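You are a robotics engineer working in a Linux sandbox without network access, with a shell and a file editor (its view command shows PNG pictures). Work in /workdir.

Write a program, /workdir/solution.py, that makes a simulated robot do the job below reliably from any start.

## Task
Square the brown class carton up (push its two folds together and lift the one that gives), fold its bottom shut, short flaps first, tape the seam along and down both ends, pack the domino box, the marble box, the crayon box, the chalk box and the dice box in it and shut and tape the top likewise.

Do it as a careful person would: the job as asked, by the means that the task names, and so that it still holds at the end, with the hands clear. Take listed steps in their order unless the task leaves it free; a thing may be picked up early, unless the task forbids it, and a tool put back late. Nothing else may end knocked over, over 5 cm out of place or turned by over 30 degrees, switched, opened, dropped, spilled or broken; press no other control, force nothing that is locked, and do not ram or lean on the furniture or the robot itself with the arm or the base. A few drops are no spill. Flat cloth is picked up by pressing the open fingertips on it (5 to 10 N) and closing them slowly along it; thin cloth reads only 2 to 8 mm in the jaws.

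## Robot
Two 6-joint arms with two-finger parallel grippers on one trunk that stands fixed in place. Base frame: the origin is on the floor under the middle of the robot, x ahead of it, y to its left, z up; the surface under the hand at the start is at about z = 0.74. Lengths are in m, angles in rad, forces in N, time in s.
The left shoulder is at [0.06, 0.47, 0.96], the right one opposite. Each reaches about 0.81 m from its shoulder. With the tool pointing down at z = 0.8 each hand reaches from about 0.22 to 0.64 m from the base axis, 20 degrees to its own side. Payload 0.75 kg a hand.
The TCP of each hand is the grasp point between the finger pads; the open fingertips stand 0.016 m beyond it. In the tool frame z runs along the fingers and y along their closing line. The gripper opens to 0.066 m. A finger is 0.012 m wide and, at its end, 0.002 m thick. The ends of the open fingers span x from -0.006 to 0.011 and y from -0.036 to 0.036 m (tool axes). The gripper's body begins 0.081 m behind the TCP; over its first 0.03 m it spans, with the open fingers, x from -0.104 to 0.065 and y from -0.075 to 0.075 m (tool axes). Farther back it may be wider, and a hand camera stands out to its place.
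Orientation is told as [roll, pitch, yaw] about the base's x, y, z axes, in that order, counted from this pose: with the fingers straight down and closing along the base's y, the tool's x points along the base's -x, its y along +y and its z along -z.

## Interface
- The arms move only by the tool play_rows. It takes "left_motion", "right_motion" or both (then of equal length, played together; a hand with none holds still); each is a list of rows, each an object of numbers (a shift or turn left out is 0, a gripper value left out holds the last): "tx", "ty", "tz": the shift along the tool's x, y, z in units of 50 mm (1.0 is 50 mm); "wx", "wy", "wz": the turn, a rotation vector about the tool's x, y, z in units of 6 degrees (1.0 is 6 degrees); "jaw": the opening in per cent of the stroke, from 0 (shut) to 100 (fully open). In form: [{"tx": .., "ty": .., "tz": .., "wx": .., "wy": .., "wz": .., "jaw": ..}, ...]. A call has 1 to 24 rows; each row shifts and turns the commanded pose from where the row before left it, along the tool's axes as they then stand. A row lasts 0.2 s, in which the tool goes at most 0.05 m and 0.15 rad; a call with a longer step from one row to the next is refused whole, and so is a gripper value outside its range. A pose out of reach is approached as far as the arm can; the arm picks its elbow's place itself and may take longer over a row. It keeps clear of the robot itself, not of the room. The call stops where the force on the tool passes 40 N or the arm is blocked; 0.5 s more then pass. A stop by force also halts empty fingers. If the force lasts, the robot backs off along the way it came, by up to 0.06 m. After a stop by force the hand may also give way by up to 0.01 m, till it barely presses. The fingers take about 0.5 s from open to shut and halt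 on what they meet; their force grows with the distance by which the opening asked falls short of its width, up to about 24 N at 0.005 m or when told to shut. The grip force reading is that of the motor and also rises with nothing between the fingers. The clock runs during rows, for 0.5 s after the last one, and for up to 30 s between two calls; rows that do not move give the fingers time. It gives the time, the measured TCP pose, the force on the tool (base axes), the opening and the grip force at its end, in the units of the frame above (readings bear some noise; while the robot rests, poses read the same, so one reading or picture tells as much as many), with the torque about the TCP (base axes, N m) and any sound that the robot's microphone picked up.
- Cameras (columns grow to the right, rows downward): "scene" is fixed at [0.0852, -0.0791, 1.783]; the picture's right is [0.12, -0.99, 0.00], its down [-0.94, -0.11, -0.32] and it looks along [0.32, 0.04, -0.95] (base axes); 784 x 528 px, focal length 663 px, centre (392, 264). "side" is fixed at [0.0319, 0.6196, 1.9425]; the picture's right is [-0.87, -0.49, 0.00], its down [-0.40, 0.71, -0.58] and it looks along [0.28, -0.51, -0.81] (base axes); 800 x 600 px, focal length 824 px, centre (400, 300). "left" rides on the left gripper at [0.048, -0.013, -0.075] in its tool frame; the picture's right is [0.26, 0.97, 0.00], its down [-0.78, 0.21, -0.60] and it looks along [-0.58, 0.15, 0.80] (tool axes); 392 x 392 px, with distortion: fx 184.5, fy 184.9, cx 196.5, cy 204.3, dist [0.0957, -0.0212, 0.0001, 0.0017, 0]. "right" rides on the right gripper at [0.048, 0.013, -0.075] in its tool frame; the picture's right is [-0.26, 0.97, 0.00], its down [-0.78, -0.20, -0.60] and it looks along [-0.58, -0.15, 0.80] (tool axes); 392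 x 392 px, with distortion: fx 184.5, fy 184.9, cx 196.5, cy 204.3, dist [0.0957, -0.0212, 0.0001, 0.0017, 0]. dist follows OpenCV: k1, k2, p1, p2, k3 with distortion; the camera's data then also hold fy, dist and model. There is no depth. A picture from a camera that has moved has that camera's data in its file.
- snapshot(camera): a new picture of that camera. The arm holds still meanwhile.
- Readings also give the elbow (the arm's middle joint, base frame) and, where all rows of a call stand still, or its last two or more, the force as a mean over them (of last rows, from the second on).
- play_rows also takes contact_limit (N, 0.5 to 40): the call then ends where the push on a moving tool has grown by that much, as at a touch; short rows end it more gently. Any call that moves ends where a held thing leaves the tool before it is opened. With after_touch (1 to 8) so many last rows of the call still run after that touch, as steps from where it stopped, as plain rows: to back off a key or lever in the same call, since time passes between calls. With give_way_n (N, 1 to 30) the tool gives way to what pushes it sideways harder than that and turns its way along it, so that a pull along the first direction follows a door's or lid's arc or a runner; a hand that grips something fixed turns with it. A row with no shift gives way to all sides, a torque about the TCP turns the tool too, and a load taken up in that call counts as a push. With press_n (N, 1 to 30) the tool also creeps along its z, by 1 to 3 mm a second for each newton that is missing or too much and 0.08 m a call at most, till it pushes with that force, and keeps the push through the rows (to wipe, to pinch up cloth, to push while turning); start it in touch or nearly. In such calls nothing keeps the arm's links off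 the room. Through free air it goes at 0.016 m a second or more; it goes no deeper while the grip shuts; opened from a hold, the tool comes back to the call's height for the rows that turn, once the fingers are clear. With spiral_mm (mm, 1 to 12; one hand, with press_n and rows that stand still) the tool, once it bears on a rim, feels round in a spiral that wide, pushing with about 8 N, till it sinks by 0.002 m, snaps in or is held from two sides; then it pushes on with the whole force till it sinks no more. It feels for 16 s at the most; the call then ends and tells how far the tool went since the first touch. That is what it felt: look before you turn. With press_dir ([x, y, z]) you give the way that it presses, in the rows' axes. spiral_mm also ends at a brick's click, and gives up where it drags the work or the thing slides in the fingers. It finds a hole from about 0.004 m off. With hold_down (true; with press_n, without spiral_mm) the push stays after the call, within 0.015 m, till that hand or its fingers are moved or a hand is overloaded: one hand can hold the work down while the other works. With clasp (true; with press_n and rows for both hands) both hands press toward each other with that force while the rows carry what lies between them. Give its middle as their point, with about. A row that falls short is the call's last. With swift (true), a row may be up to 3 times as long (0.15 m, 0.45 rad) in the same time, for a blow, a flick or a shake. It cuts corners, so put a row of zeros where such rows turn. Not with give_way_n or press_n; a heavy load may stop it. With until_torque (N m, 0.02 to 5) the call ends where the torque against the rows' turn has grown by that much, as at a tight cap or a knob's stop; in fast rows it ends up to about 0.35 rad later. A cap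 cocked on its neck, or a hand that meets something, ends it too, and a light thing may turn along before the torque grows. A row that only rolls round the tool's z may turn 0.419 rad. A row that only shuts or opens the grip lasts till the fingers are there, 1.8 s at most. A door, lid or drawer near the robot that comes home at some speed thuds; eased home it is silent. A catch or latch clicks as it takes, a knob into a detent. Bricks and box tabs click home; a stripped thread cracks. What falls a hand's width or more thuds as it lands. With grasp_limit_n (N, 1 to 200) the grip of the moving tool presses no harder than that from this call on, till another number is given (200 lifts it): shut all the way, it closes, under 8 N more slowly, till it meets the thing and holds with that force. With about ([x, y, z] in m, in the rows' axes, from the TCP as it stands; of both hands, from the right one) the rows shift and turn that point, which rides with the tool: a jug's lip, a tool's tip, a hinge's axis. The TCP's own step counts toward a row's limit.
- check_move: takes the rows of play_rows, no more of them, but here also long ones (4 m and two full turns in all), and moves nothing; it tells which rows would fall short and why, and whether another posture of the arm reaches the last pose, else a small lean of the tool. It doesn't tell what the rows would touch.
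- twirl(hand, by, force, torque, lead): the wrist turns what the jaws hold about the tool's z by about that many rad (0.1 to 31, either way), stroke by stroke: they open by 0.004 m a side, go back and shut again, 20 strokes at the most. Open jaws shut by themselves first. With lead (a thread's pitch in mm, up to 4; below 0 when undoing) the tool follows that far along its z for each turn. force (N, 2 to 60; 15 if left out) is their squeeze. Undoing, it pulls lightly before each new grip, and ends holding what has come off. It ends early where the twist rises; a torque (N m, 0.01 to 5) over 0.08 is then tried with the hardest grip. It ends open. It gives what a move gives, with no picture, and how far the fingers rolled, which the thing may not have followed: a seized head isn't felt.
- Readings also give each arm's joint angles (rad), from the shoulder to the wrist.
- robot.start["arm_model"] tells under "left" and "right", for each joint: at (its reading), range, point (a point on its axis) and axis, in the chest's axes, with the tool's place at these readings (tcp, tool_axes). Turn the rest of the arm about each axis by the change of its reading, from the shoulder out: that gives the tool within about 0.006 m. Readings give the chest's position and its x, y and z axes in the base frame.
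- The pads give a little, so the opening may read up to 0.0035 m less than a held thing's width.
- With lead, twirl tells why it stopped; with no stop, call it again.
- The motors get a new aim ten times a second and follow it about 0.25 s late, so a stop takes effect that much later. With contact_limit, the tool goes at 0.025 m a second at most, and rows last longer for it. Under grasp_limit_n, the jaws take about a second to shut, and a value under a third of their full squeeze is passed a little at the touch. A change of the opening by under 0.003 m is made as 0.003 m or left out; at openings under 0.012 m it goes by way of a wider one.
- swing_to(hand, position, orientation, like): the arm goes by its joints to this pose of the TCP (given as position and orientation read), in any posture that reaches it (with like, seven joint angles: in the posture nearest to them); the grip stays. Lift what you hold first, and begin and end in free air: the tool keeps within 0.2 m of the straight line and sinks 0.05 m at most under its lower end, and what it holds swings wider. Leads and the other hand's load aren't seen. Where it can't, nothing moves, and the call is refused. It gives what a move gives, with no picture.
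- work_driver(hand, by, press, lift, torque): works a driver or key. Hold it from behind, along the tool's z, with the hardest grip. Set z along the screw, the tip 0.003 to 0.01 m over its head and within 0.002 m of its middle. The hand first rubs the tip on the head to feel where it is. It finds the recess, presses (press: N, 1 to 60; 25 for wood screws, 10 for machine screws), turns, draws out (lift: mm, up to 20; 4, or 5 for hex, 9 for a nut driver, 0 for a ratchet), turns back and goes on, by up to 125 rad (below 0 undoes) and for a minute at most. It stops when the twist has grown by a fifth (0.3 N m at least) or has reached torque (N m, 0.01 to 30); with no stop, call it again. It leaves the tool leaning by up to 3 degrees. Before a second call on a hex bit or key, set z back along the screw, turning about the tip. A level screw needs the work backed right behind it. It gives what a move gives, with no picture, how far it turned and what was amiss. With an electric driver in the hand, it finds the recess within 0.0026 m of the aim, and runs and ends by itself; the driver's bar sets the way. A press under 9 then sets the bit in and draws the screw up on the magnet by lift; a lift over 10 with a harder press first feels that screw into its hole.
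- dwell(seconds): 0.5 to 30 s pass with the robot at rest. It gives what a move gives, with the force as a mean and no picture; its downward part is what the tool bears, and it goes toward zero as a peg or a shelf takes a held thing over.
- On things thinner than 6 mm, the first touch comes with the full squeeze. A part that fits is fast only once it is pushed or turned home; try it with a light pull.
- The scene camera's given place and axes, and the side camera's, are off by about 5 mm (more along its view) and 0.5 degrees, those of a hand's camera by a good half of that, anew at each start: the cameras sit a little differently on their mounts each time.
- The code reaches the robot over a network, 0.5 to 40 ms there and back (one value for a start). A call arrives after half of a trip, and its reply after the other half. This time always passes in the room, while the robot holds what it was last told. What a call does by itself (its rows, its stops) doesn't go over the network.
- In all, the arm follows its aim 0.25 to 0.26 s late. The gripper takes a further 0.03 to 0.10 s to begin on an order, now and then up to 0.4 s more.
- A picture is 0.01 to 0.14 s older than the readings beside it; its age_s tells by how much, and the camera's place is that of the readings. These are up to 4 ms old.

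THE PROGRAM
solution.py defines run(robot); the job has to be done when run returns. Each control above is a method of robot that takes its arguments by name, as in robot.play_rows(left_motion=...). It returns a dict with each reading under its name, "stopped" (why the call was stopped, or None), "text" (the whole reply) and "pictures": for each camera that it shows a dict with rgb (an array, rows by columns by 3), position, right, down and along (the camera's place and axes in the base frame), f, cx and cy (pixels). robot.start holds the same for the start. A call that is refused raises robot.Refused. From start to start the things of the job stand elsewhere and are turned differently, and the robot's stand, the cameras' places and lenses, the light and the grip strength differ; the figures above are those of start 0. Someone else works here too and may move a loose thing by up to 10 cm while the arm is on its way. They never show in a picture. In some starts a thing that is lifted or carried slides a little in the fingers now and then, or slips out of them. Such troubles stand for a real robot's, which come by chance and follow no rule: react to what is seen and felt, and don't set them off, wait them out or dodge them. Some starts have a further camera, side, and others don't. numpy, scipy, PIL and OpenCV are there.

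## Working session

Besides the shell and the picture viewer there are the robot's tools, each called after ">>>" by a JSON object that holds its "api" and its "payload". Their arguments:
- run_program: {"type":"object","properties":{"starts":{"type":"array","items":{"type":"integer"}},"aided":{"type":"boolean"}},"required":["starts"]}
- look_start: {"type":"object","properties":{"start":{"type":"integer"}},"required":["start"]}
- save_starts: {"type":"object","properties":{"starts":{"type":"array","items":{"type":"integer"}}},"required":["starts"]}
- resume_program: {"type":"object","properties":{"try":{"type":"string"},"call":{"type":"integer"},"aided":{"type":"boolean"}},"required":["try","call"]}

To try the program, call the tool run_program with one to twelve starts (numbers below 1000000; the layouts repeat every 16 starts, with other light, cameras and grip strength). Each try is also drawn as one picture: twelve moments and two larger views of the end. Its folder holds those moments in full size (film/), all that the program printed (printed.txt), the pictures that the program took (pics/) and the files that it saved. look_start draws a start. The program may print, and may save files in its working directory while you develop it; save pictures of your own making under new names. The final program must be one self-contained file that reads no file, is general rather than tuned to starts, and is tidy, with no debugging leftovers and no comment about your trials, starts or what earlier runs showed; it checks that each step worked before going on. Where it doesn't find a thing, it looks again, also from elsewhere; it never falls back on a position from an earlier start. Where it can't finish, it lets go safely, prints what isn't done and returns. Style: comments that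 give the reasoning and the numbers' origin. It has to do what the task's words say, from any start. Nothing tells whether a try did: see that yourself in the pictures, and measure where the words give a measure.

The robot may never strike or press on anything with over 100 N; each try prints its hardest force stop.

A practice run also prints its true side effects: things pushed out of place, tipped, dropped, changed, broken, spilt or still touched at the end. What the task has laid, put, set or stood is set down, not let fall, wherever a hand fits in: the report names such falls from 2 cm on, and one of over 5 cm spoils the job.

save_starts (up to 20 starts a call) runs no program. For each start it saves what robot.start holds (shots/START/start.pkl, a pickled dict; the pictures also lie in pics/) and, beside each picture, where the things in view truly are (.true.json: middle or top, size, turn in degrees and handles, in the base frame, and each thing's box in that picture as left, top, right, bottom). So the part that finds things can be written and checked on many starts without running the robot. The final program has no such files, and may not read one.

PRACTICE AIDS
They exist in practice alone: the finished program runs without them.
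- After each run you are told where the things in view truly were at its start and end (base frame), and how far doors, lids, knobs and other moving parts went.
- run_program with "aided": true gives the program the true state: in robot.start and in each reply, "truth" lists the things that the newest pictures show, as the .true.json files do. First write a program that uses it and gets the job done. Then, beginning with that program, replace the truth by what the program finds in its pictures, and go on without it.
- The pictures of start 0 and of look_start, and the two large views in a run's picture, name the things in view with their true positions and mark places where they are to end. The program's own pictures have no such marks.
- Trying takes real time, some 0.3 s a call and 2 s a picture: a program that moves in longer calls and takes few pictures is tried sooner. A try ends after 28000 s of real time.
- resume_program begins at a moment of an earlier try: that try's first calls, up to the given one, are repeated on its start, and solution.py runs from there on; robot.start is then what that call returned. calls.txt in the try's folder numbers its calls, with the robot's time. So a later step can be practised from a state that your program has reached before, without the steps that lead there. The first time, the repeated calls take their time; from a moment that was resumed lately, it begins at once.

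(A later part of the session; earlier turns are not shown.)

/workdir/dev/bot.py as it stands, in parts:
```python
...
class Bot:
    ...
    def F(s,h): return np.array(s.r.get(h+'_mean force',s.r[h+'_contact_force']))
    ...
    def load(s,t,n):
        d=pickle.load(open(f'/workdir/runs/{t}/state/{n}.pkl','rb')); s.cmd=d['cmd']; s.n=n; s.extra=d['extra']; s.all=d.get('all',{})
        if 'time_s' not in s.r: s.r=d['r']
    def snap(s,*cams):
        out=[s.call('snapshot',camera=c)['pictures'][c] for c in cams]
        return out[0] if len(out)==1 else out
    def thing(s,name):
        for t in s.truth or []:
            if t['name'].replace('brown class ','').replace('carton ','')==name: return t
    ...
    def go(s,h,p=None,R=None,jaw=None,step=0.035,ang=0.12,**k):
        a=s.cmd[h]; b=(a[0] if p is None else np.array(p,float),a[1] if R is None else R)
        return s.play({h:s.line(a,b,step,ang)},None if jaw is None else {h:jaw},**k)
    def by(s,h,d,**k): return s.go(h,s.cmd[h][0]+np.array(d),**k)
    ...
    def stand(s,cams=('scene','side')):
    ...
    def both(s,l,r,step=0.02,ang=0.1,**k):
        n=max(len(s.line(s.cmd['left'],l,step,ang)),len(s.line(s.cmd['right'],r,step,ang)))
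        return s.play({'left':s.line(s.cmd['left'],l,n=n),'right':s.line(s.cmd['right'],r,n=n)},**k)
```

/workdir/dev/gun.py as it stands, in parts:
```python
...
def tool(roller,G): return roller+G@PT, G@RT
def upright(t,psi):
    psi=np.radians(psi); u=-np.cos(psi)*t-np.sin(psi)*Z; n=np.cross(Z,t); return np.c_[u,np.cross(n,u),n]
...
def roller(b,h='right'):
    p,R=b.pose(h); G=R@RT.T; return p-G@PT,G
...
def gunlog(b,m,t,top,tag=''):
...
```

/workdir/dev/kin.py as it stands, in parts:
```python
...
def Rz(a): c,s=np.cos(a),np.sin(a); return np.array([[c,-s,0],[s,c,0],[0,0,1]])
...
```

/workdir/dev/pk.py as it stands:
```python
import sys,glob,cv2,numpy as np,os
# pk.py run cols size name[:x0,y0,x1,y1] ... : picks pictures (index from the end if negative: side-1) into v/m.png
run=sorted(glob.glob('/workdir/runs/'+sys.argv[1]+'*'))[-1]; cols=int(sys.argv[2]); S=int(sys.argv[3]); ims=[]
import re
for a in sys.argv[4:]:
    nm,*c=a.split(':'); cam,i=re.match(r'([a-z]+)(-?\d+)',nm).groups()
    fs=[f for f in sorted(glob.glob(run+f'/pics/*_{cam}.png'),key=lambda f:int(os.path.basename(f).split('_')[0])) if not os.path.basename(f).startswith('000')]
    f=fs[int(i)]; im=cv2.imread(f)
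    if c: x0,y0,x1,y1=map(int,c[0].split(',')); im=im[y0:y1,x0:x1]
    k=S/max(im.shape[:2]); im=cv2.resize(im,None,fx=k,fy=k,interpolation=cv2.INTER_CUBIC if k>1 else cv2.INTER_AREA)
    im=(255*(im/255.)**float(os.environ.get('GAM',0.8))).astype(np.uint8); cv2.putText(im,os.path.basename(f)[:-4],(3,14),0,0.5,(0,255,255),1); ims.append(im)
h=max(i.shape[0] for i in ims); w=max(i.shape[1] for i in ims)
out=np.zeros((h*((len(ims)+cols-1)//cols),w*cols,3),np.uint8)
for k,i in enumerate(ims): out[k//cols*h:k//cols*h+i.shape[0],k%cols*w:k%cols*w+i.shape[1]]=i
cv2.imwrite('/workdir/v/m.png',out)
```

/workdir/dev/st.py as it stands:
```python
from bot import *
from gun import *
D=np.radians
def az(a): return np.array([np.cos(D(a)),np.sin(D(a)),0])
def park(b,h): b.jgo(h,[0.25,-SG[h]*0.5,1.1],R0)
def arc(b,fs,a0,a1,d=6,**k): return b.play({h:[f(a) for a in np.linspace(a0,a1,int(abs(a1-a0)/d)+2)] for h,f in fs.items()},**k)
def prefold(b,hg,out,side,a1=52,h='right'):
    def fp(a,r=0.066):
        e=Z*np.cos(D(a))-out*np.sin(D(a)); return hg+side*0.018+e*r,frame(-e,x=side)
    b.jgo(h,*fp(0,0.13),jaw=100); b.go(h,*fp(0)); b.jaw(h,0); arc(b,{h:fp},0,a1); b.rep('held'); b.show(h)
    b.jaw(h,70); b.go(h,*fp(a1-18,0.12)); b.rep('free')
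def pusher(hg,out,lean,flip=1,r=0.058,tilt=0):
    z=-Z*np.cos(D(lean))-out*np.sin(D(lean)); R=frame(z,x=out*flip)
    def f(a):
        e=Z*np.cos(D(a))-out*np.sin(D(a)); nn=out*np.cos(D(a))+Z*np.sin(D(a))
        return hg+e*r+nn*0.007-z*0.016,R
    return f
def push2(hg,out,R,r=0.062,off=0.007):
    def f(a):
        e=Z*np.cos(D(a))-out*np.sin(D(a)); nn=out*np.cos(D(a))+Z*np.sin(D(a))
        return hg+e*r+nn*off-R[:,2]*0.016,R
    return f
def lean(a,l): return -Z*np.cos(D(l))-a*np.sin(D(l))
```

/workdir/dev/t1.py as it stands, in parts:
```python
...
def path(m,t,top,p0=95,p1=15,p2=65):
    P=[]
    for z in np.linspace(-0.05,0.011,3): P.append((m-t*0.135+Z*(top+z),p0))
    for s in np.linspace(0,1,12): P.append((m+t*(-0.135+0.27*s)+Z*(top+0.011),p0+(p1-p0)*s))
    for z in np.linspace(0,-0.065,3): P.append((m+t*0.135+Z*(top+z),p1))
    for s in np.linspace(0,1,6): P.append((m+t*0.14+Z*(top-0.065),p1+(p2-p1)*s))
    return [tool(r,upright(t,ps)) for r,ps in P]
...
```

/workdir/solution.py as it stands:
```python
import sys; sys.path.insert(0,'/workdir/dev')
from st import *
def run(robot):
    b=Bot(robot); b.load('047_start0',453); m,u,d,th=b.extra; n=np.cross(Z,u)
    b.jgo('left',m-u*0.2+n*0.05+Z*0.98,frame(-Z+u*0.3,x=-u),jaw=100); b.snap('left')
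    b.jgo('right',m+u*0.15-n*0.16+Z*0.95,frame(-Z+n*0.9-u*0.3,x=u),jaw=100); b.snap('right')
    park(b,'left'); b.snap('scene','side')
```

```bash
cd /workdir; sed -i 's/m,u,d,th=b.extra;/m=np.array([0.411,-0.167,0]); u=az(-24.5);/' solution.py; python dev/dry.py; cat runs/040_start0/printed.txt runs/041_start0/printed.txt runs/042_start0/printed.txt | cut -c1-130; sed -n 4,20p runs/039_start0/solution.py; grep -v picture runs/039_start0/printed.txt | cut -c1-150
```

```text
[] dry ok
[-0.001  0.     0.016]
   !! 330 heard: rip
331 on roller s,lat,z [-0.119  0.004  0.013] F [6.2 0.4 9. ] 0.0219 bbf=90.3 btf=15.1 bw=92.3 fbf=90.3 lbf=90 ltf=0.4 lw=87.7 rbf=
333 on roller s,lat,z [-0.119  0.004  0.013] F [ 4.5 -0.7 11.5] 0.0219 bbf=90.3 btf=15 bw=92.3 fbf=90.3 lbf=90 ltf=0.4 lw=87.7 rbf
335 -0.08 roller s,lat,z [-0.109  0.007  0.013] F [ 5.7 -0.3 11.8] 0.0222 bbf=90.3 btf=14.9 bw=92.3 fbf=90.3 lbf=90 ltf=0.4 lw=87.
337 -0.05 roller s,lat,z [-0.069  0.005  0.011] F [2.4 0.1 9.7] 0.0241 bbf=90.3 btf=14.9 bw=92.3 fbf=90.3 lbf=90 ltf=0.4 lw=87.7 r
   !! 338 heard: rip
339 -0.02 roller s,lat,z [-0.033  0.003  0.011] F [2.8 0.5 8.4] 0.0239 bbf=90.3 btf=14.9 bw=92.3 fbf=90.3 lbf=90 ltf=0.4 lw=87.7 r
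   !! 342 heard: rip
344 left up roller [-0.016  0.005  0.006] F [ 0.1 -0.7  4.5] 0.0222 bbf=90.3 btf=10.2 bw=92.3 fbf=90.3 lbf=90 ltf=0.4 lw=87.7 rb [
#349 t=615.0  l p [ 0.403 -0.075  0.942] err [5.2 4.  0.7] [-1.   1.2  2. ] F [ 0.9 -0.3 12.8] T [-0.04, 0.11, -0.06] w 0.0198 0.1
350 left side roller [-0.015  0.005  0.005] F [-1.2  0.7  2.1] 0.0222 bbf=90.3 btf=9.6 bw=92.3 fbf=90.3 lbf=90 lw=87.7 rbf=90 rw=8
   !! 351 heard: snap
352 0.03 roller [ 0.031  0.006 -0.003] F [3.4 1.6 2.1] 0.0222 bbf=90.3 btf=10.6 bw=92.3 fbf=90.3 lbf=90 lw=87.7 rbf=90 rw= [0.429,
354 0.08 roller [ 0.081  0.005 -0.005] F [2.1 2.2 1.1] 0.0222 bbf=90.3 btf=11.3 bw=92.3 fbf=90.3 lbf=90 lw=87.7 rbf=90 rw= [0.43, 
356 0.115 roller [ 0.116  0.006 -0.005] F [ 2.6  2.8 -0.7] 0.0219 bbf=90.3 btf=11.4 bw=92.3 fbf=90.3 lbf=90 lw=87.7 rbf=90 rw= [0.
358 0.13 roller [ 0.135  0.009 -0.006] F [-0.7 -1.7 -4.6] 0.0219 bbf=90.3 btf=11.8 bw=92.3 fbf=90.2 lbf=90 lw=87.7 rbf=90 rw= [0.4
361 0 roller [ 0.141  0.013 -0.013] F [ 0.  -2.2 -4.7] 0.0219 bbf=90.3 btf=11.8 bw=92.3 fbf=90.2 lbf=90 lw=87.7 rbf=90 rw= [0.43, 
363 -0.015 roller [ 0.138  0.008 -0.025] F [ 0.3  0.5 -3.2] 0.0219 bbf=90.3 btf=11.8 bw=92.3 fbf=90.2 lbf=90 lw=87.7 rbf=90 rw= [0
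365 -0.04 roller [ 0.132  0.007 -0.05 ] F [ 0.4  0.8 -3.8] 0.0219 bbf=90.3 btf=11.9 bw=92.3 fbf=90.2 lbf=90 lw=87.7 rbf=90 rw= [0.
367 -0.065 roller [ 0.131  0.008 -0.074] F [-1.   0.1 -3.1] 0.0219 bbf=90.3 btf=11.9 bw=92.3 fbf=90.2 lbf=90 lw=87.7 rbf=90 rw= [0
370 45 roller [ 0.14   0.007 -0.08 ] F [-2.   4.3 -3.4] 0.0219 bbf=90.3 btf=12 bw=92.3 fbf=90.2 lbf=90 lw=87.7 rbf=90 rw=87 [0.431
372 55 roller [ 0.152  0.004 -0.077] F [-5.3  4.8 -0.8] 0.0219 bbf=90.3 btf=12.2 bw=92.3 fbf=90.2 lbf=90 lw=87.7 rbf=90 rw= [0.431
374 65 roller [ 0.15   0.004 -0.074] F [-4.3  4.4 -1.1] 0.0219 bbf=90.3 btf=12.8 bw=92.2 fbf=90.2 lbf=90 lw=87.8 rbf=90 rw= [0.439
376 75 roller [ 0.142  0.005 -0.075] F [-2.6  5.4  0.9] 0.0222 bbf=90.3 btf=12.8 bw=92.2 fbf=90.2 lbf=90 lw=87.8 rbf=90 rw= [0.439
330 start read [-118.   -5.   21.] F [ 1.9  3.6 -5.8] w 0.0219 true [-120.  -17.   17.] psi 93 swivel -6
   !! 331 heard: rip
332 on read [-122.    7.   13.] F [-5.7 -2.9  5.7] w 0.0219 true [-125.   -4.    9.] psi 91 swivel -5
334 -0.09 read [-117.   15.   13.] F [-6.4 -1.5  5.5] w 0.022 true [-124.    2.    9.] psi 84 swivel -4
336 -0.06 read [-90.  12.  14.] F [-6.7 -3.9  5.5] w 0.0238 true [-118.    0.   11.] psi 76 swivel -4
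338 -0.02 read [-19.   6.  13.] F [-2.2 -1.8  3.5] w 0.0219 true [-15.  15.  11.] psi 90 swivel 2
340 left up read [-17.   6.  13.] F [-2.1 -2.2  3.5] w 0.0219 true [-11.  16.  12.] psi 91 swivel 3
346 left side read [-19.   7.  13.] F [-1.4 -1.9  1.5] w 0.0219 true [-13.  27.  12.] psi 91 swivel 5
   !! 347 heard: snap
348 0.03 read [30.  6. 13.] F [-1.4 -2.2  3.7] w 0.0219 true [36. 25. 12.] psi 91 swivel 5
350 0.08 read [79.  5. 14.] F [-0.2 -3.3  2.7] w 0.0219 true [90. 24. 13.] psi 88 swivel 5
352 0.115 read [123.   6.  14.] F [ 1.2 -0.6 -2.4] w 0.0219 true [133.  29.  10.] psi 78 swivel 6
   !! 353 heard: rip
354 0.13 read [134.   9.   8.] F [ 0.3  1.7 -5.3] w 0.0219 true [144.  34.  -1.] psi 63 swivel 7
356 0.01 read [141.   9.  -0.] F [-0.4  0.2 -3.8] w 0.0219 true [149.  39. -12.] psi 49 swivel 8
358 -0.005 read [134.   8. -15.] F [ 0.8 -0.4 -3.4] w 0.0219 true [138.  38. -28.] psi 39 swivel 8
360 -0.03 read [135.   7. -43.] F [ 1.9 -0.7 -2.8] w 0.0219 true [138.  38. -56.] psi 35 swivel 8
362 -0.055 read [134.   8. -66.] F [ 2.2 -0.4 -3.6] w 0.0219 true [137.  42. -80.] psi 35 swivel 9
365 45 read [133.   7. -71.] F [ 2.7 -2.8 -4.4] w 0.0219 true [140.  38. -83.] psi 48 swivel 8
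367 55 read [141.   8. -71.] F [ 5.  -3.4 -5.2] w 0.0219 true [150.  39. -81.] psi 59 swivel 9
369 65 read [148.   7. -69.] F [ 6.3 -2.7 -3.1] w 0.0219 true [160.  36. -77.] psi 69 swivel 8
371 75 read [140.  10. -69.] F [ 3.9 -2.3 -3.4] w 0.0219 true [153.  37. -73.] psi 79 swivel 8
    b=Bot(robot); b.load('038_start0',293); top=0.928
    m=np.array([0.391,-0.144,0]); u=az(-27.1); t=-u; h='right'
    pick(b,g=G0)
    def sh(tag):
        b.snap('side'); r,G=roller(b); print(b.n,tag,'roller s,lat,z',np.array([(r-m)@t,(r-m)@np.cross(Z,t),r[2]-top]),'F',b.F(h),b.r['right_grip_width'],b.angles())
    P=lambda s,z,psi:tool(m+t*s+Z*(top+z),upright(t,psi))
    b.by(h,Z*0.12); b.jgo(h,*P(-0.17,0.03,95)); b.go(h,*P(-0.16,-0.05,95)); b.settle(h,*P(-0.16,-0.05,95)); sh('ready'); b.snap('right','left','scene')
    for i in range(4): b.by(h,t*0.011); sh(i)
    b.snap('right','scene')
    for i in range(3): b.by(h,Z*0.018); sh(i)
    b.snap('right','scene')
#300 t=580.6  r p [ 0.401 -0.586  0.76 ] err [-3.8  6.2 -3.8] [0.6 0.5 0.1] F [-1.42  0.94  1.49] T [0.01, 0.12, 0.08] w 0.0228 23.7
308 ready roller s,lat,z [-0.159  0.    -0.049] F [ 1.7  1.  -4.5] 0.0219 bbf=90.3 bw=92.3 fbf=88.2 ftf=0.8 lbf=90 ltf=0.5 lw=87.7 rbf=90
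313 0 roller s,lat,z [-0.151 -0.003 -0.043] F [ 4.6  1.2 -3.1] 0.0219 bbf=90.3 btf=15.1 bw=92.3 fbf=88.2 lbf=90 ltf=0.4 lw=87.7 rbf=90
315 1 roller s,lat,z [-0.14  -0.003 -0.043] F [ 4.9  1.1 -1.7] 0.0219 bbf=90.3 btf=15.1 bw=92.3 fbf=88.2 lbf=90 ltf=0.4 lw=87.7 rbf=90
317 2 roller s,lat,z [-0.134 -0.001 -0.041] F [ 5.7  0.9 -2.6] 0.0219 bbf=90.3 btf=15.1 bw=92.3 fbf=88.2 lbf=90 ltf=0.4 lw=87.7 rbf=90
319 3 roller s,lat,z [-0.134  0.003 -0.041] F [ 6.9 -0.4 -4.2] 0.0219 bbf=90.3 btf=15.1 bw=92.3 fbf=88.2 lbf=90 ltf=0.4 lw=87.7 rbf=90
323 0 roller s,lat,z [-0.133  0.006 -0.029] F [ 2.4 -1.6 -5.7] 0.0219 bbf=90.3 btf=15.1 bw=92.3 fbf=88.2 lbf=90 ltf=0.4 lw=87.7 rbf=90
325 1 roller s,lat,z [-0.134  0.005 -0.007] F [ 1.3 -1.7 -6. ] 0.0219 bbf=90.3 btf=15.1 bw=92.3 fbf=88.2 lbf=90 ltf=0.4 lw=87.7 rbf=90
327 2 roller s,lat,z [-0.117 -0.004  0.021] F [-3.3 -0.6 -4.8] 0.0219 bbf=90.3 btf=15.1 bw=92.3 fbf=88.2 lbf=90 ltf=0.4 lw=87.7 rbf=90
```

>>> {"api": "resume_program", "payload": {"try": "047_start0", "call": 453, "aided": true}}

```text
start 0: the program ran to its end; ended at 753 s after 10 calls; force stops 0; side effects: none; picture: runs/048_start0/film.png
truly, at the start (base frame, m): brown class carton middle [0.387, -0.092, 0.742], turned -76.0 degrees; domino box middle [0.543, 0.148, 0.767], turned 0.0 degrees; brown class carton inside top [0.344, -0.103, 0.828], turned -76.0 degrees; marble box middle [0.41, 0.13, 0.768], turned -7.0 degrees; crayon box middle [0.422, 0.299, 0.763], turned -5.0 degrees; chalk box middle [0.549, 0.248, 0.762], turned 2.0 degrees; dice box middle [0.419, 0.213, 0.765], turned -1.0 degrees; brown class carton left bottom flap middle [0.292, -0.079, 0.749], turned to 0.0 degrees (shut 90.0, open 0.0); brown class carton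 front bottom flap middle [0.296, -0.114, 0.742], turned to 0.0 degrees (shut 90.0, open 0.0); brown class carton left wall middle [0.379, -0.058, 0.749], turned to 2.0 degrees (shut 90.0, open 0.0); goods board middle [0.485, 0.211, 0.744], turned -93.0 degrees; brown class carton back bottom flap middle [0.337, -0.279, 0.752], turned to 0.0 degrees (shut 90.0, open 0.0); brown class carton back wall middle [0.428, -0.257, 0.752], turned to 178.0 degrees (shut 90.0, open 0.0); brown class carton left top flap middle [0.466, -0.036, 0.749], turned to 0.0 degrees (shut 90.0, open 0.0); brown class carton front top flap middle [0.479, -0.07, 0.742], turned to 0.0 degrees (shut 90.0, open 0.0); brown class carton back top flap middle [0.519, -0.234, 0.752], turned to 0.0 degrees (shut 90.0, open 0.0)
truly, at the end (base frame, m): brown class carton middle [0.372, -0.244, 0.876], turned -25.0 degrees; domino box middle [0.543, 0.148, 0.767], turned 0.0 degrees; brown class carton inside top [0.408, -0.165, 0.921], turned -25.0 degrees; marble box middle [0.4, 0.163, 0.768], turned -19.0 degrees; crayon box middle [0.422, 0.299, 0.763], turned -5.0 degrees; chalk box middle [0.549, 0.248, 0.762], turned 2.0 degrees; dice box middle [0.42, 0.216, 0.765], turned -5.0 degrees; brown class carton right wall middle [0.522, -0.217, 0.876], turned to 87.8 degrees (shut 90.0, open 0.0); brown class carton right bottom flap middle [0.483, -0.198, 0.923], turned to 90.0 degrees (shut 90.0, open 0.0); brown class carton front bottom flap middle [0.39, -0.205, 0.927], turned to 90.0 degrees (shut 90.0, open 0.0); brown class carton right top flap middle [0.522, -0.218, 0.786], turned to -0.5 degrees (shut 90.0, open 0.0); brown class carton front top flap middle [0.371, -0.245, 0.783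], turned to -0.5 degrees (shut 90.0, open 0.0); blue tape gun middle [0.461, -0.57, 0.769], turned 8.0 degrees; brown class carton back bottom flap middle [0.432, -0.128, 0.927], turned to 90.3 degrees (shut 90.0, open 0.0); brown class carton left bottom flap middle [0.338, -0.135, 0.923], turned to 90.0 degrees (shut 90.0, open 0.0); brown class carton back wall middle [0.45, -0.089, 0.876], turned to 92.2 degrees (shut 90.0, open 0.0)
truly, parts that move: brown class carton left bottom flap turns from 90 (shut) to 0 (open) degrees: 0 at the start, 0 to 90 on the way, 90 at the end; brown class carton front bottom flap turns from 90 (shut) to 0 (open) degrees: 0 at the start, 0 to 90.1 on the way, 90 at the end; brown class carton left wall turns from 90 (shut) to 0 (open) degrees: 2 at the start, 2 to 87.8 on the way, 87.8 at the end; brown class carton back bottom flap turns from 90 (shut) to 0 (open) degrees: 0 at the start, 0 to 90.3 on the way, 90.3 at the end; brown class carton back wall turns from 90 (shut) to 0 (open) degrees: 178 at the start, 92.2 to 178 on the way, 92.2 at the end; brown class carton left top flap turns from 90 (shut) to 0 (open) degrees: 0 at the start, 0 to 0.4 on the way, 0.4 at the end; brown class carton front top flap turns from 90 (shut) to 0 (open) degrees: 0 at the start, -0.5 to 0 on the way, -0.5 at the end; brown class carton back top flap turns from 90 (shut) to 0 (open) degrees: 0 at the start, 0 to 14.1 on the way, 6.6 at the end
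```

```bash
cd /workdir; GAM=0.65 python dev/pk.py 048 4 390 left-1 right-1 scene-1:260,100,520,360 side-1:290,160,570,440
```

```text
(no output)
```

View /workdir/v/m.png

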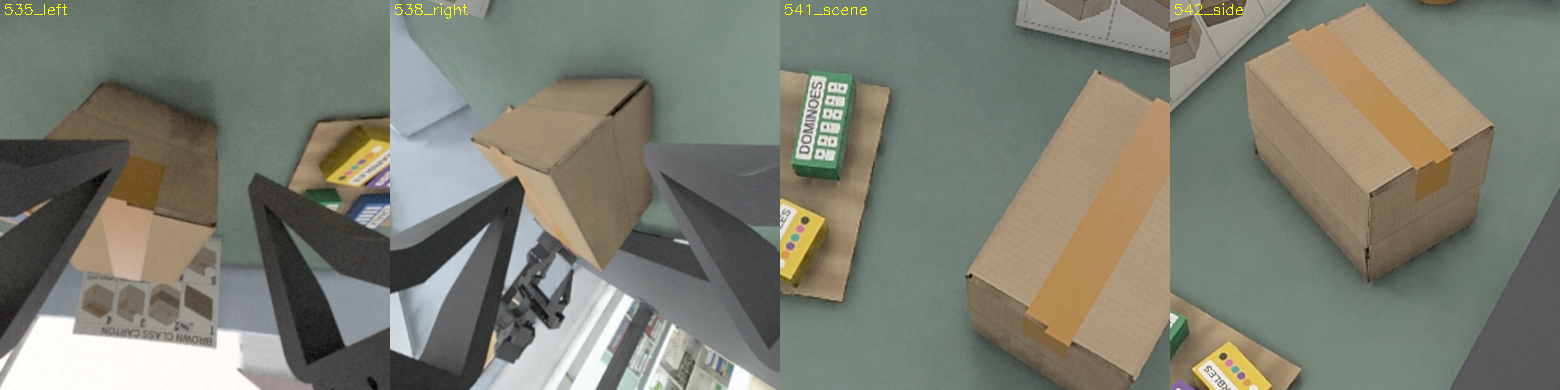

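```bash
cd /workdir; cat > solution.py <<'E'
import sys; sys.path.insert(0,'/workdir/dev')
from st import *
def run(robot):
    b=Bot(robot); b.load('046_start0',414); top=0.928
    m=np.array([0.416,-0.155,0]); u=az(-24.4); t=-u; h='right'; nl=np.cross(Z,t); n=-nl
    def sh(tag): gunlog(b,m,t,top,tag)
    P=lambda s,z,psi,l=0.0:tool(m+t*s+Z*(top+z)+nl*l,upright(t,psi))
    l=-0.012
    for s,z,ps in [(-0.145,-0.035,82),(-0.12,-0.035,82),(-0.11,-0.02,82),(-0.12,-0.035,95),(-0.12,-0.015,95),(-0.12,-0.035,105),(-0.12,-0.015,105),(-0.12,-0.035,114),(-0.12,-0.015,114)]:
        b.go(h,*P(s,z,ps,l),step=0.005,ang=0.06); sh(z); l-=0.6*(roller(b)[0]-m)@nl
    b.stand()
E
python dev/dry.py
```

```text
Traceback (most recent call last):
  File "/workdir/dev/dry.py", line 30, in <module>
    with contextlib.redirect_stdout(buf): runpy.run_path('/workdir/solution.py')['run'](Fake(*(m.groups() if m else ())))
                                          ~~~~~~~~~~~~~~~~~~~~~~~~~~~~~~~~~~~~~~~~~~~~~^^^^^^^^^^^^^^^^^^^^^^^^^^^^^^^^^^
  File "/workdir/solution.py", line 10, in run
    b.go(h,*P(s,z,ps,l),step=0.005,ang=0.06); sh(z); l-=0.6*(roller(b)[0]-m)@nl
    ~~~~^^^^^^^^^^^^^^^^^^^^^^^^^^^^^^^^^^^^
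  File "/workdir/dev/bot.py", line 74, in go
    return s.play({h:s.line(a,b,step,ang)},None if jaw is None else {h:jaw},**k)
           ~~~~~~^^^^^^^^^^^^^^^^^^^^^^^^^^^^^^^^^^^^^^^^^^^^^^^^^^^^^^^^^^^^^^^
  File "/workdir/dev/bot.py", line 47, in play
    assert S,('out of reach',h,i,p)
           ^
AssertionError: ('out of reach', 'right', 4, array([ 0.62 , -0.236,  1.075]))
```

```bash
cd /workdir; cat > solution.py <<'E'
import sys; sys.path.insert(0,'/workdir/dev')
from st import *
def run(robot):
    b=Bot(robot); b.load('046_start0',414); top=0.928
    u=az(-24.4); b.both((b.cmd['left'][0]-u*0.085,b.cmd['left'][1]),(b.cmd['right'][0]-u*0.075,b.cmd['right'][1]),step=0.008)
    m,u,d,th=b.stand(); t=-u; h='right'; nl=np.cross(Z,t); n=-nl
    if os.environ.get('DRY'): m=np.array([0.35,-0.125,0]); u=az(-24.4); t=-u; nl=np.cross(Z,t)
    def sh(tag): gunlog(b,m,t,top,tag)
    P=lambda s,z,psi,l=0.0:tool(m+t*s+Z*(top+z)+nl*l,upright(t,psi))
    l=-0.005
    for s,z,ps in [(-0.145,-0.035,82),(-0.12,-0.035,82),(-0.11,-0.02,82),(-0.12,-0.035,95),(-0.12,-0.015,95),(-0.12,-0.035,108),(-0.12,-0.015,108),(-0.12,-0.035,120),(-0.12,-0.015,120)]:
        b.go(h,*P(s,z,ps,l),step=0.005,ang=0.06); sh(z); l-=0.6*(roller(b)[0]-m)@nl
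    b.stand()
E
python dev/dry.py
```

```text
[] dry ok
```

>>> {"api": "resume_program", "payload": {"try": "046_start0", "call": 414, "aided": true}}

```text
start 0: the program ran to its end; ended at 710 s after 23 calls; force stops 0; side effects: class carton left bottom is still touched; class carton back bottom is still touched; class gun is still touched; picture: runs/049_start0/film.png
truly, at the start (base frame, m): brown class carton middle [0.387, -0.092, 0.742], turned -76.0 degrees; domino box middle [0.543, 0.148, 0.767], turned 0.0 degrees; brown class carton inside top [0.344, -0.103, 0.828], turned -76.0 degrees; marble box middle [0.41, 0.13, 0.768], turned -7.0 degrees; crayon box middle [0.422, 0.299, 0.763], turned -5.0 degrees; chalk box middle [0.549, 0.248, 0.762], turned 2.0 degrees; dice box middle [0.419, 0.213, 0.765], turned -1.0 degrees; brown class carton left bottom flap middle [0.292, -0.079, 0.749], turned to 0.0 degrees (shut 90.0, open 0.0); brown class carton front bottom flap middle [0.296, -0.114, 0.742], turned to 0.0 degrees (shut 90.0, open 0.0); brown class carton left wall middle [0.379, -0.058, 0.749], turned to 2.0 degrees (shut 90.0, open 0.0); goods board middle [0.485, 0.211, 0.744], turned -93.0 degrees; brown class carton back bottom flap middle [0.337, -0.279, 0.752], turned to 0.0 degrees (shut 90.0, open 0.0); brown class carton back wall middle [0.428, -0.257, 0.752], turned to 178.0 degrees (shut 90.0, open 0.0); brown class carton left top flap middle [0.466, -0.036, 0.749], turned to 0.0 degrees (shut 90.0, open 0.0); brown class carton front top flap middle [0.479, -0.07, 0.742], turned to 0.0 degrees (shut 90.0, open 0.0); brown class carton back top flap middle [0.519, -0.234, 0.752], turned to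 0.0 degrees (shut 90.0, open 0.0)
truly, at the end (base frame, m): brown class carton middle [0.321, -0.233, 0.877], turned -41.0 degrees; domino box middle [0.543, 0.148, 0.767], turned 0.0 degrees; brown class carton inside top [0.378, -0.167, 0.921], turned -41.0 degrees; marble box middle [0.4, 0.163, 0.768], turned -19.0 degrees; crayon box middle [0.422, 0.299, 0.763], turned -5.0 degrees; chalk box middle [0.549, 0.248, 0.762], turned 2.0 degrees; dice box middle [0.42, 0.216, 0.765], turned -5.0 degrees; brown class carton left bottom flap middle [0.321, -0.118, 0.923], turned to 89.8 degrees (shut 90.0, open 0.0); brown class carton left wall middle [0.289, -0.089, 0.876], turned to 87.8 degrees (shut 90.0, open 0.0); blue tape gun middle [0.583, -0.312, 0.999], turned 138.0 degrees; brown class carton back bottom flap middle [0.412, -0.139, 0.926], turned to 90.1 degrees (shut 90.0, open 0.0); brown class carton back wall middle [0.44, -0.107, 0.875], turned to 92.2 degrees (shut 90.0, open 0.0); brown class carton front bottom flap middle [0.35, -0.2, 0.927], turned to 90.0 degrees (shut 90.0, open 0.0); brown class carton left top flap middle [0.289, -0.09, 0.786], turned to 0.2 degrees (shut 90.0, open 0.0); brown class carton back top flap middle [0.434, -0.114, 0.782], turned to 11.7 degrees (shut 90.0, open 0.0); brown class carton right bottom flap middle [0.441, -0.22, 0.923], turned to 89.8 degrees (shut 90.0, open 0.0)
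truly, parts that move: brown class carton left bottom flap turns from 90 (shut) to 0 (open) degrees: 0 at the start, 0 to 90 on the way, 89.8 at the end; brown class carton front bottom flap turns from 90 (shut) to 0 (open) degrees: 0 at the start, 0 to 90.1 on the way, 90 at the end; brown class carton left wall turns from 90 (shut) to 0 (open) degrees: 2 at the start, 2 to 87.8 on the way, 87.8 at the end; brown class carton back bottom flap turns from 90 (shut) to 0 (open) degrees: 0 at the start, 0 to 90.3 on the way, 90.1 at the end; brown class carton back wall turns from 90 (shut) to 0 (open) degrees: 178 at the start, 92.2 to 178 on the way, 92.2 at the end; brown class carton left top flap turns from 90 (shut) to 0 (open) degrees: 0 at the start, 0 to 0.4 on the way, 0.2 at the end; brown class carton front top flap turns from 90 (shut) to 0 (open) degrees: 0 at the start, 0 to 0 on the way, 0 at the end; brown class carton back top flap turns from 90 (shut) to 0 (open) degrees: 0 at the start, 0 to 14.1 on the way, 11.7 at the end
417 m [ 0.381 -0.158] L,W 0.2334 0.1752 yaw -37.2 bbf=90.3 bw=92.2 fbf=90.1 lbf=90 ltf=0.4 lw=87.8 rbf=90 rw=87.8
419 -0.035 read [-149.    6.  -53.] F [-1.2 -0.3 -5.2] w 0.0219 true [-152.    7.  -58.] psi 83 swivel 1
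421 -0.035 read [-145.    4.  -48.] F [-4.7 -1.6 -2.7] w 0.0219 true [-145.    6.  -53.] psi 81 swivel 2
423 -0.02 read [-141.    7.  -41.] F [-4.2 -0.2 -6.1] w 0.0219 true [-145.    6.  -47.] psi 80 swivel 2
425 -0.035 read [-140.   -1.  -42.] F [ 0.7  3.8 -4.2] w 0.0219 true [-145.   -1.  -48.] psi 93 swivel 0
427 -0.015 read [-140.   -3.  -22.] F [ 0.3  2.1 -6. ] w 0.0219 true [-147.   -4.  -29.] psi 92 swivel -0
429 -0.035 read [-141.   -0.  -42.] F [-0.7  2.2 -3.8] w 0.0219 true [-145.   -1.  -50.] psi 105 swivel -1
431 -0.015 read [-141.   -1.  -25.] F [ 0.2  3.7 -5.6] w 0.0219 true [-146.   -1.  -33.] psi 105 swivel -1
433 -0.035 read [-143.    0.  -46.] F [ 1.7  3.4 -5.3] w 0.0219 true [-146.   -3.  -54.] psi 116 swivel -2
435 -0.015 read [-143.   -2.  -26.] F [ 0.5  2.9 -6. ] w 0.0219 true [-146.   -3.  -34.] psi 116 swivel -2
437 m [ 0.38  -0.169] L,W 0.2437 0.1726 yaw -41.3 bbf=90.1 btf=11.7 bw=92.2 fbf=90 lbf=89.8 ltf=0.2 lw=87.8 rbf=89.8
```

```bash
cd /workdir; cat >> dev/gun.py <<'E'
def truecarton(b):
    "middle, u from the newest truth (needs two opposite pivots or the inside)"
    t=b.thing('inside')
    if t: return np.array(t['top'])*[1,1,0],Rz(np.radians(t['yaw']))@X
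def gunlog2(b,top,tag=''):
    for c in ('side','scene'):
        b.snap(c); g=b.thing('blue tape gun'); C=truecarton(b)
        if g and g.get('handles') and C: break
    else: print('unseen'); return None
    m,u=C; t=-u; nl=np.cross(Z,t); A=np.array([t,nl,Z]); o=m+Z*top; r,G=roller(b)
    hp=A@(np.array(g['handles'][0])-o); e=A@(np.array(g['centre'])-o)-hp
    psi=np.arctan2(-e[2],-e[0])+np.arctan2(0.017,0.0934); sw=np.arcsin(e[1]/0.095)
    uu=np.array([-np.cos(psi)*np.cos(sw),np.sin(sw),-np.sin(psi)*np.cos(sw)]); vv=np.array([-np.sin(psi),0,np.cos(psi)]); tr=hp+0.235*uu-0.034*vv
    print(f"{b.n} {tag} m {m[:2]} {np.degrees(np.arctan2(u[1],u[0])):.0f} read {(A@(r-o)*1000).round()} F {(A@b.F('right')).round(1)} true {(tr*1000).round()} psi {np.degrees(psi):.0f}")
    return m,u,tr
E
cat > solution.py <<'E'
import sys; sys.path.insert(0,'/workdir/dev')
from st import *
def run(robot):
    b=Bot(robot); b.load('039_start0',308); top=0.928
    m=np.array([0.391,-0.144,0]); u=az(-27.1); t=-u; h='right'; nl=np.cross(Z,t); n=-nl
    P=lambda s,z,psi,l=0.0:tool(m+t*s+Z*(top+z)+nl*l,upright(t,psi))
    l=0
    for s,z,ps in [(-0.15,-0.035,95),(-0.15,-0.035,95),(-0.125,-0.035,95),(-0.115,-0.035,95),(-0.115,-0.015,95),(-0.115,-0.04,95),(-0.12,-0.035,108),(-0.12,-0.015,108),(-0.12,-0.035,82),(-0.115,-0.015,82)]:
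        b.go(h,*P(s,z,ps,l),step=0.005,ang=0.06); r=gunlog2(b,top,z)
        if r: l-=0.7*r[2][1]
    b.snap('scene')
E
python dev/dry.py
```

```text
[] dry ok
```

>>> {"api": "resume_program", "payload": {"try": "039_start0", "call": 308, "aided": true}}

```text
start 0: the program ran to its end; ended at 613 s after 21 calls; force stops 1, the hardest at 40 N; side effects: class carton back bottom is still touched; class carton front bottom is still touched; class gun is still touched; picture: runs/050_start0/film.png
truly, at the start (base frame, m): brown class carton middle [0.387, -0.092, 0.742], turned -76.0 degrees; domino box middle [0.543, 0.148, 0.767], turned 0.0 degrees; brown class carton inside top [0.344, -0.103, 0.828], turned -76.0 degrees; marble box middle [0.41, 0.13, 0.768], turned -7.0 degrees; crayon box middle [0.422, 0.299, 0.763], turned -5.0 degrees; chalk box middle [0.549, 0.248, 0.762], turned 2.0 degrees; dice box middle [0.419, 0.213, 0.765], turned -1.0 degrees; brown class carton left bottom flap middle [0.292, -0.079, 0.749], turned to 0.0 degrees (shut 90.0, open 0.0); brown class carton front bottom flap middle [0.296, -0.114, 0.742], turned to 0.0 degrees (shut 90.0, open 0.0); brown class carton left wall middle [0.379, -0.058, 0.749], turned to 2.0 degrees (shut 90.0, open 0.0); goods board middle [0.485, 0.211, 0.744], turned -93.0 degrees; brown class carton back bottom flap middle [0.337, -0.279, 0.752], turned to 0.0 degrees (shut 90.0, open 0.0); brown class carton back wall middle [0.428, -0.257, 0.752], turned to 178.0 degrees (shut 90.0, open 0.0); brown class carton left top flap middle [0.466, -0.036, 0.749], turned to 0.0 degrees (shut 90.0, open 0.0); brown class carton front top flap middle [0.479, -0.07, 0.742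], turned to 0.0 degrees (shut 90.0, open 0.0); brown class carton back top flap middle [0.519, -0.234, 0.752], turned to 0.0 degrees (shut 90.0, open 0.0)
truly, at the end (base frame, m): brown class carton middle [0.348, -0.22, 0.876], turned -27.0 degrees; domino box middle [0.543, 0.148, 0.767], turned 0.0 degrees; brown class carton inside top [0.388, -0.142, 0.92], turned -27.0 degrees; marble box middle [0.4, 0.163, 0.768], turned -19.0 degrees; crayon box middle [0.422, 0.299, 0.763], turned -5.0 degrees; chalk box middle [0.549, 0.248, 0.762], turned 2.0 degrees; dice box middle [0.42, 0.216, 0.765], turned -5.0 degrees; brown class carton left bottom flap middle [0.321, -0.109, 0.922], turned to 90.0 degrees (shut 90.0, open 0.0); brown class carton left wall middle [0.283, -0.088, 0.875], turned to 87.7 degrees (shut 90.0, open 0.0); blue tape gun middle [0.534, -0.224, 1.029], turned -18.0 degrees; brown class carton front bottom flap middle [0.368, -0.181, 0.928], turned to 88.2 degrees (shut 90.0, open 0.0); brown class carton back bottom flap middle [0.414, -0.106, 0.925], turned to 90.3 degrees (shut 90.0, open 0.0); brown class carton back wall middle [0.434, -0.069, 0.874], turned to 92.3 degrees (shut 90.0, open 0.0); brown class carton left top flap middle [0.283, -0.09, 0.785], turned to 0.4 degrees (shut 90.0, open 0.0); brown class carton right bottom flap middle [0.462, -0.179, 0.922], turned to 90.0 degrees (shut 90.0, open 0.0); brown class carton front top flap middle [0.348, -0.221, 0.783], turned to 0.8 degrees (shut 90.0, open 0.0)
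truly, parts that move: brown class carton left bottom flap turns from 90 (shut) to 0 (open) degrees: 0 at the start, -6.4 to 126 on the way, 90 at the end; brown class carton front bottom flap turns from 90 (shut) to 0 (open) degrees: 0 at the start, -9 to 90.3 on the way, 88.2 at the end; brown class carton left wall turns from 90 (shut) to 0 (open) degrees: 2 at the start, 2 to 135 on the way, 87.7 at the end; brown class carton back bottom flap turns from 90 (shut) to 0 (open) degrees: 0 at the start, -7.2 to 90.3 on the way, 90.3 at the end; brown class carton back wall turns from 90 (shut) to 0 (open) degrees: 178 at the start, 45 to 178 on the way, 92.3 at the end; brown class carton left top flap turns from 90 (shut) to 0 (open) degrees: 0 at the start, 0 to 0.5 on the way, 0.4 at the end; brown class carton front top flap turns from 90 (shut) to 0 (open) degrees: 0 at the start, -2.9 to 3.3 on the way, 0.8 at the end; brown class carton back top flap turns from 90 (shut) to 0 (open) degrees: 0 at the start, -0.6 to 17.5 on the way, 15.1 at the end
310 -0.035 m [ 0.389 -0.142] -27 read [-152.    5.  -52.] F [-3.5 -2.4 -3.4] true [-152.   -6.  -56.] psi 96
312 -0.035 m [ 0.389 -0.142] -27 read [-149.    8.  -57.] F [-3.4 -3.5 -3.8] true [-151.   -1.  -61.] psi 97
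314 -0.035 m [ 0.388 -0.142] -27 read [-137.   13.  -58.] F [-7.  -3.5 -3.4] true [-139.    4.  -62.] psi 95
316 -0.035 m [ 0.388 -0.142] -27 read [-135.   14.  -58.] F [-7.5 -3.4 -3.1] true [-141.    4.  -62.] psi 93
318 -0.015 m [ 0.388 -0.142] -27 read [-135.   13.  -38.] F [-2.4  1.6 -4.8] true [-139.    2.  -42.] psi 93
320 -0.04 m [ 0.388 -0.142] -27 read [-135.    9.  -54.] F [-4.8 -0.9 -3.2] true [-138.   -2.  -59.] psi 94
322 -0.035 m [ 0.388 -0.142] -27 read [-136.   10.  -51.] F [ 1.6  3.9 -6.2] true [-139.   -1.  -57.] psi 105
324 -0.015 m [ 0.388 -0.142] -27 read [-136.    8.  -30.] F [ 2.   4.  -6.4] true [-139.   -3.  -35.] psi 105
326 -0.035 m [ 0.388 -0.142] -27 read [-133.   11.  -55.] F [-4.7 -2.6 -3.5] true [-141.    1.  -60.] psi 81
328 -0.015 m [ 0.388 -0.142] -27 read [-133.   15.  -42.] F [-2.8 -0.4 -6.7] true [-139.    3.  -46.] psi 81
```

```bash
cd /workdir; cat > solution.py <<'E'
import sys; sys.path.insert(0,'/workdir/dev')
from st import *
def run(robot):
    b=Bot(robot); b.load('039_start0',308); top=0.928
    m=np.array([0.391,-0.144,0]); u=az(-27.1); t=-u; h='right'; nl=np.cross(Z,t); n=-nl
    P=lambda s,z,psi,l=0.0:tool(m+t*s+Z*(top+z)+nl*l,upright(t,psi))
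    l=0.004
    b.go(h,*P(-0.16,0.05,80,l)); b.go(h,*P(-0.08,0.045,70,l))
    for s,z,ps in [(-0.08,0.03,70),(-0.08,0.012,70),(-0.1,0.012,72),(-0.12,0.012,75),(-0.14,0.012,90),(-0.15,0.005,100),(-0.135,-0.005,105),(-0.12,-0.015,105),(-0.12,-0.03,105),(-0.12,-0.045,105)]:
        b.go(h,*P(s,z,ps,l),step=0.005,ang=0.06); r=gunlog2(b,top,z)
        if r: l-=0.7*r[2][1]
    b.snap('scene')
E
python dev/dry.py; python dev/pk.py 050 2 700 side4:330,60,650,380; cp v/m.png v/a.png; python dev/pk.py 048 2 700 side-1:400,70,620,220; python -c "
import cv2,numpy as np
a=cv2.imread('v/a.png')[:,:700];b=cv2.imread('v/m.png')[:,:700];o=np.zeros((700,1400,3),np.uint8);o[:,:700]=a;o[:b.shape[0],700:]=b;cv2.imwrite('v/m.png',o)"
```

```text
[] dry ok
```

View /workdir/v/m.png

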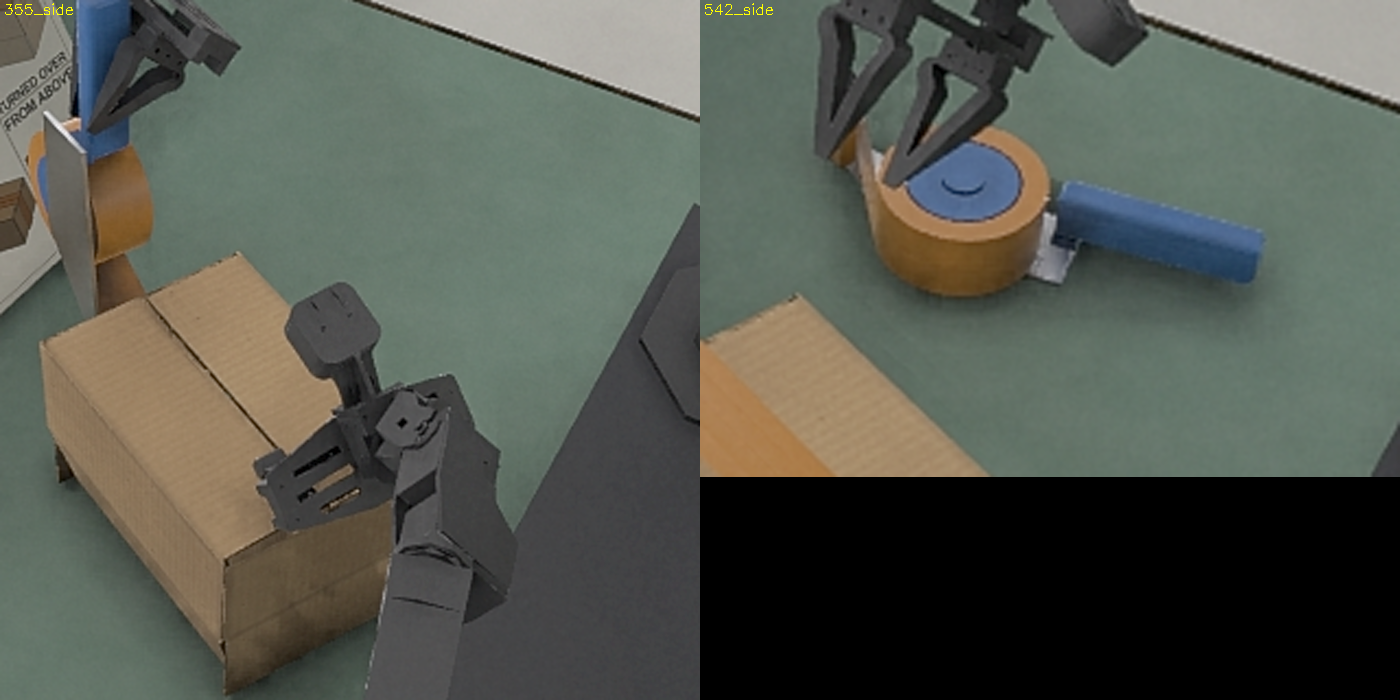

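>>> {"api": "resume_program", "payload": {"try": "039_start0", "call": 308, "aided": true}}

```text
start 0: the program ran to its end; ended at 615 s after 23 calls; force stops 0; side effects: class carton back bottom is still touched; class gun is still touched; picture: runs/051_start0/film.png
truly, at the start (base frame, m): brown class carton middle [0.387, -0.092, 0.742], turned -76.0 degrees; domino box middle [0.543, 0.148, 0.767], turned 0.0 degrees; brown class carton inside top [0.344, -0.103, 0.828], turned -76.0 degrees; marble box middle [0.41, 0.13, 0.768], turned -7.0 degrees; crayon box middle [0.422, 0.299, 0.763], turned -5.0 degrees; chalk box middle [0.549, 0.248, 0.762], turned 2.0 degrees; dice box middle [0.419, 0.213, 0.765], turned -1.0 degrees; brown class carton left bottom flap middle [0.292, -0.079, 0.749], turned to 0.0 degrees (shut 90.0, open 0.0); brown class carton front bottom flap middle [0.296, -0.114, 0.742], turned to 0.0 degrees (shut 90.0, open 0.0); brown class carton left wall middle [0.379, -0.058, 0.749], turned to 2.0 degrees (shut 90.0, open 0.0); goods board middle [0.485, 0.211, 0.744], turned -93.0 degrees; brown class carton back bottom flap middle [0.337, -0.279, 0.752], turned to 0.0 degrees (shut 90.0, open 0.0); brown class carton back wall middle [0.428, -0.257, 0.752], turned to 178.0 degrees (shut 90.0, open 0.0); brown class carton left top flap middle [0.466, -0.036, 0.749], turned to 0.0 degrees (shut 90.0, open 0.0); brown class carton front top flap middle [0.479, -0.07, 0.742], turned to 0.0 degrees (shut 90.0, open 0.0); brown class carton back top flap middle [0.519, -0.234, 0.752], turned to 0.0 degrees (shut 90.0, open 0.0)
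truly, at the end (base frame, m): brown class carton middle [0.348, -0.22, 0.876], turned -27.0 degrees; domino box middle [0.543, 0.148, 0.767], turned 0.0 degrees; brown class carton inside top [0.388, -0.142, 0.92], turned -27.0 degrees; marble box middle [0.4, 0.163, 0.768], turned -19.0 degrees; crayon box middle [0.422, 0.299, 0.763], turned -5.0 degrees; chalk box middle [0.549, 0.248, 0.762], turned 2.0 degrees; dice box middle [0.42, 0.216, 0.765], turned -5.0 degrees; brown class carton left bottom flap middle [0.321, -0.109, 0.922], turned to 90.0 degrees (shut 90.0, open 0.0); brown class carton left wall middle [0.283, -0.088, 0.875], turned to 87.7 degrees (shut 90.0, open 0.0); blue tape gun middle [0.586, -0.246, 0.985], turned 144.0 degrees; brown class carton front bottom flap middle [0.368, -0.181, 0.926], turned to 90.2 degrees (shut 90.0, open 0.0); brown class carton back bottom flap middle [0.414, -0.107, 0.925], turned to 90.3 degrees (shut 90.0, open 0.0); brown class carton back wall middle [0.434, -0.069, 0.874], turned to 92.3 degrees (shut 90.0, open 0.0); brown class carton left top flap middle [0.283, -0.09, 0.785], turned to 0.4 degrees (shut 90.0, open 0.0); brown class carton right bottom flap middle [0.462, -0.179, 0.922], turned to 90.0 degrees (shut 90.0, open 0.0); brown class carton right wall middle [0.499, -0.201, 0.875], turned to 87.7 degrees (shut 90.0, open 0.0)
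truly, parts that move: brown class carton left bottom flap turns from 90 (shut) to 0 (open) degrees: 0 at the start, 0 to 90 on the way, 90 at the end; brown class carton front bottom flap turns from 90 (shut) to 0 (open) degrees: 0 at the start, 0 to 90.3 on the way, 90.2 at the end; brown class carton left wall turns from 90 (shut) to 0 (open) degrees: 2 at the start, 2 to 87.7 on the way, 87.7 at the end; brown class carton back bottom flap turns from 90 (shut) to 0 (open) degrees: 0 at the start, 0 to 90.3 on the way, 90.3 at the end; brown class carton back wall turns from 90 (shut) to 0 (open) degrees: 178 at the start, 92.3 to 178 on the way, 92.3 at the end; brown class carton left top flap turns from 90 (shut) to 0 (open) degrees: 0 at the start, 0 to 0.5 on the way, 0.4 at the end; brown class carton front top flap turns from 90 (shut) to 0 (open) degrees: 0 at the start, 0 to 0 on the way, 0 at the end; brown class carton back top flap turns from 90 (shut) to 0 (open) degrees: 0 at the start, 0 to 15.1 on the way, 15 at the end
312 0.03 m [ 0.389 -0.142] -27 read [-79.   4.  17.] F [-1.4 -2.6 -0.6] true [-78.  -4.  12.] psi 72
   !! 313 heard: rip
314 0.012 m [ 0.389 -0.142] -27 read [-81.   1.  16.] F [-0.1 -1.1  8.2] true [-81.  -7.  12.] psi 70
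316 0.012 m [ 0.389 -0.142] -27 read [-98.   6.  16.] F [1.6 0.7 4.2] true [-98.  -2.  11.] psi 73
   !! 317 heard: rip
318 0.012 m [ 0.389 -0.142] -27 read [-122.   10.   14.] F [0.9 0.7 3.4] true [-123.    2.   11.] psi 75
320 0.012 m [ 0.388 -0.142] -27 read [-141.   18.   -1.] F [ 3.3  3.2 -6.5] true [-141.   11.   -4.] psi 91
322 0.005 m [ 0.388 -0.142] -27 read [-152.    8.   -7.] F [ 4.   3.7 -6. ] true [-152.    2.  -11.] psi 101
324 -0.005 m [ 0.388 -0.142] -27 read [-141.    9.  -19.] F [ 3.8  2.7 -5.8] true [-139.    1.  -22.] psi 105
   !! 325 heard: snap
326 -0.015 m [ 0.388 -0.142] -27 read [-139.   14.  -41.] F [-8.9 -3.7 -2.2] true [-140.    5.  -46.] psi 105
328 -0.03 m [ 0.388 -0.142] -27 read [-138.   12.  -54.] F [-7.1 -2.5 -2.6] true [-140.    5.  -58.] psi 104
330 -0.045 m [ 0.388 -0.142] -27 read [-138.    6.  -63.] F [-5.  -2.5 -3.6] true [-140.   -2.  -67.] psi 104
```

```bash
cd /workdir; cat > solution.py <<'E'
import sys; sys.path.insert(0,'/workdir/dev')
from st import *
def run(robot):
    b=Bot(robot); b.load('051_start0',314); top=0.928
    m=np.array([0.391,-0.144,0]); u=az(-27.1); t=-u; h='right'; nl=np.cross(Z,t); n=-nl
    P=lambda s,z,psi,l=0.0:tool(m+t*s+Z*(top+z)+nl*l,upright(t,psi))
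    l=0.006
    b.go(h,*P(-0.02,0.014,65,l),step=0.005); b.by('left',Z*0.06+t*0.03); park(b,'left')
    for s,ps in [(-0.1,15),(-0.1,25),(-0.1,35),(-0.1,45),(0.05,125),(0.05,115),(0.05,105)]:
        b.go(h,*P(s,0.13,ps,l)); b.go(h,*P(s,0.04,ps,l))
        for ds in (0,0.025):
            b.go(h,*P(s+ds,0.014,ps,l),step=0.005,ang=0.06); r=gunlog2(b,top,ps)
            if r: l-=0.7*r[2][1]
        b.by(h,Z*0.11)
E
python dev/dry.py
```

```text
[] dry ok
```

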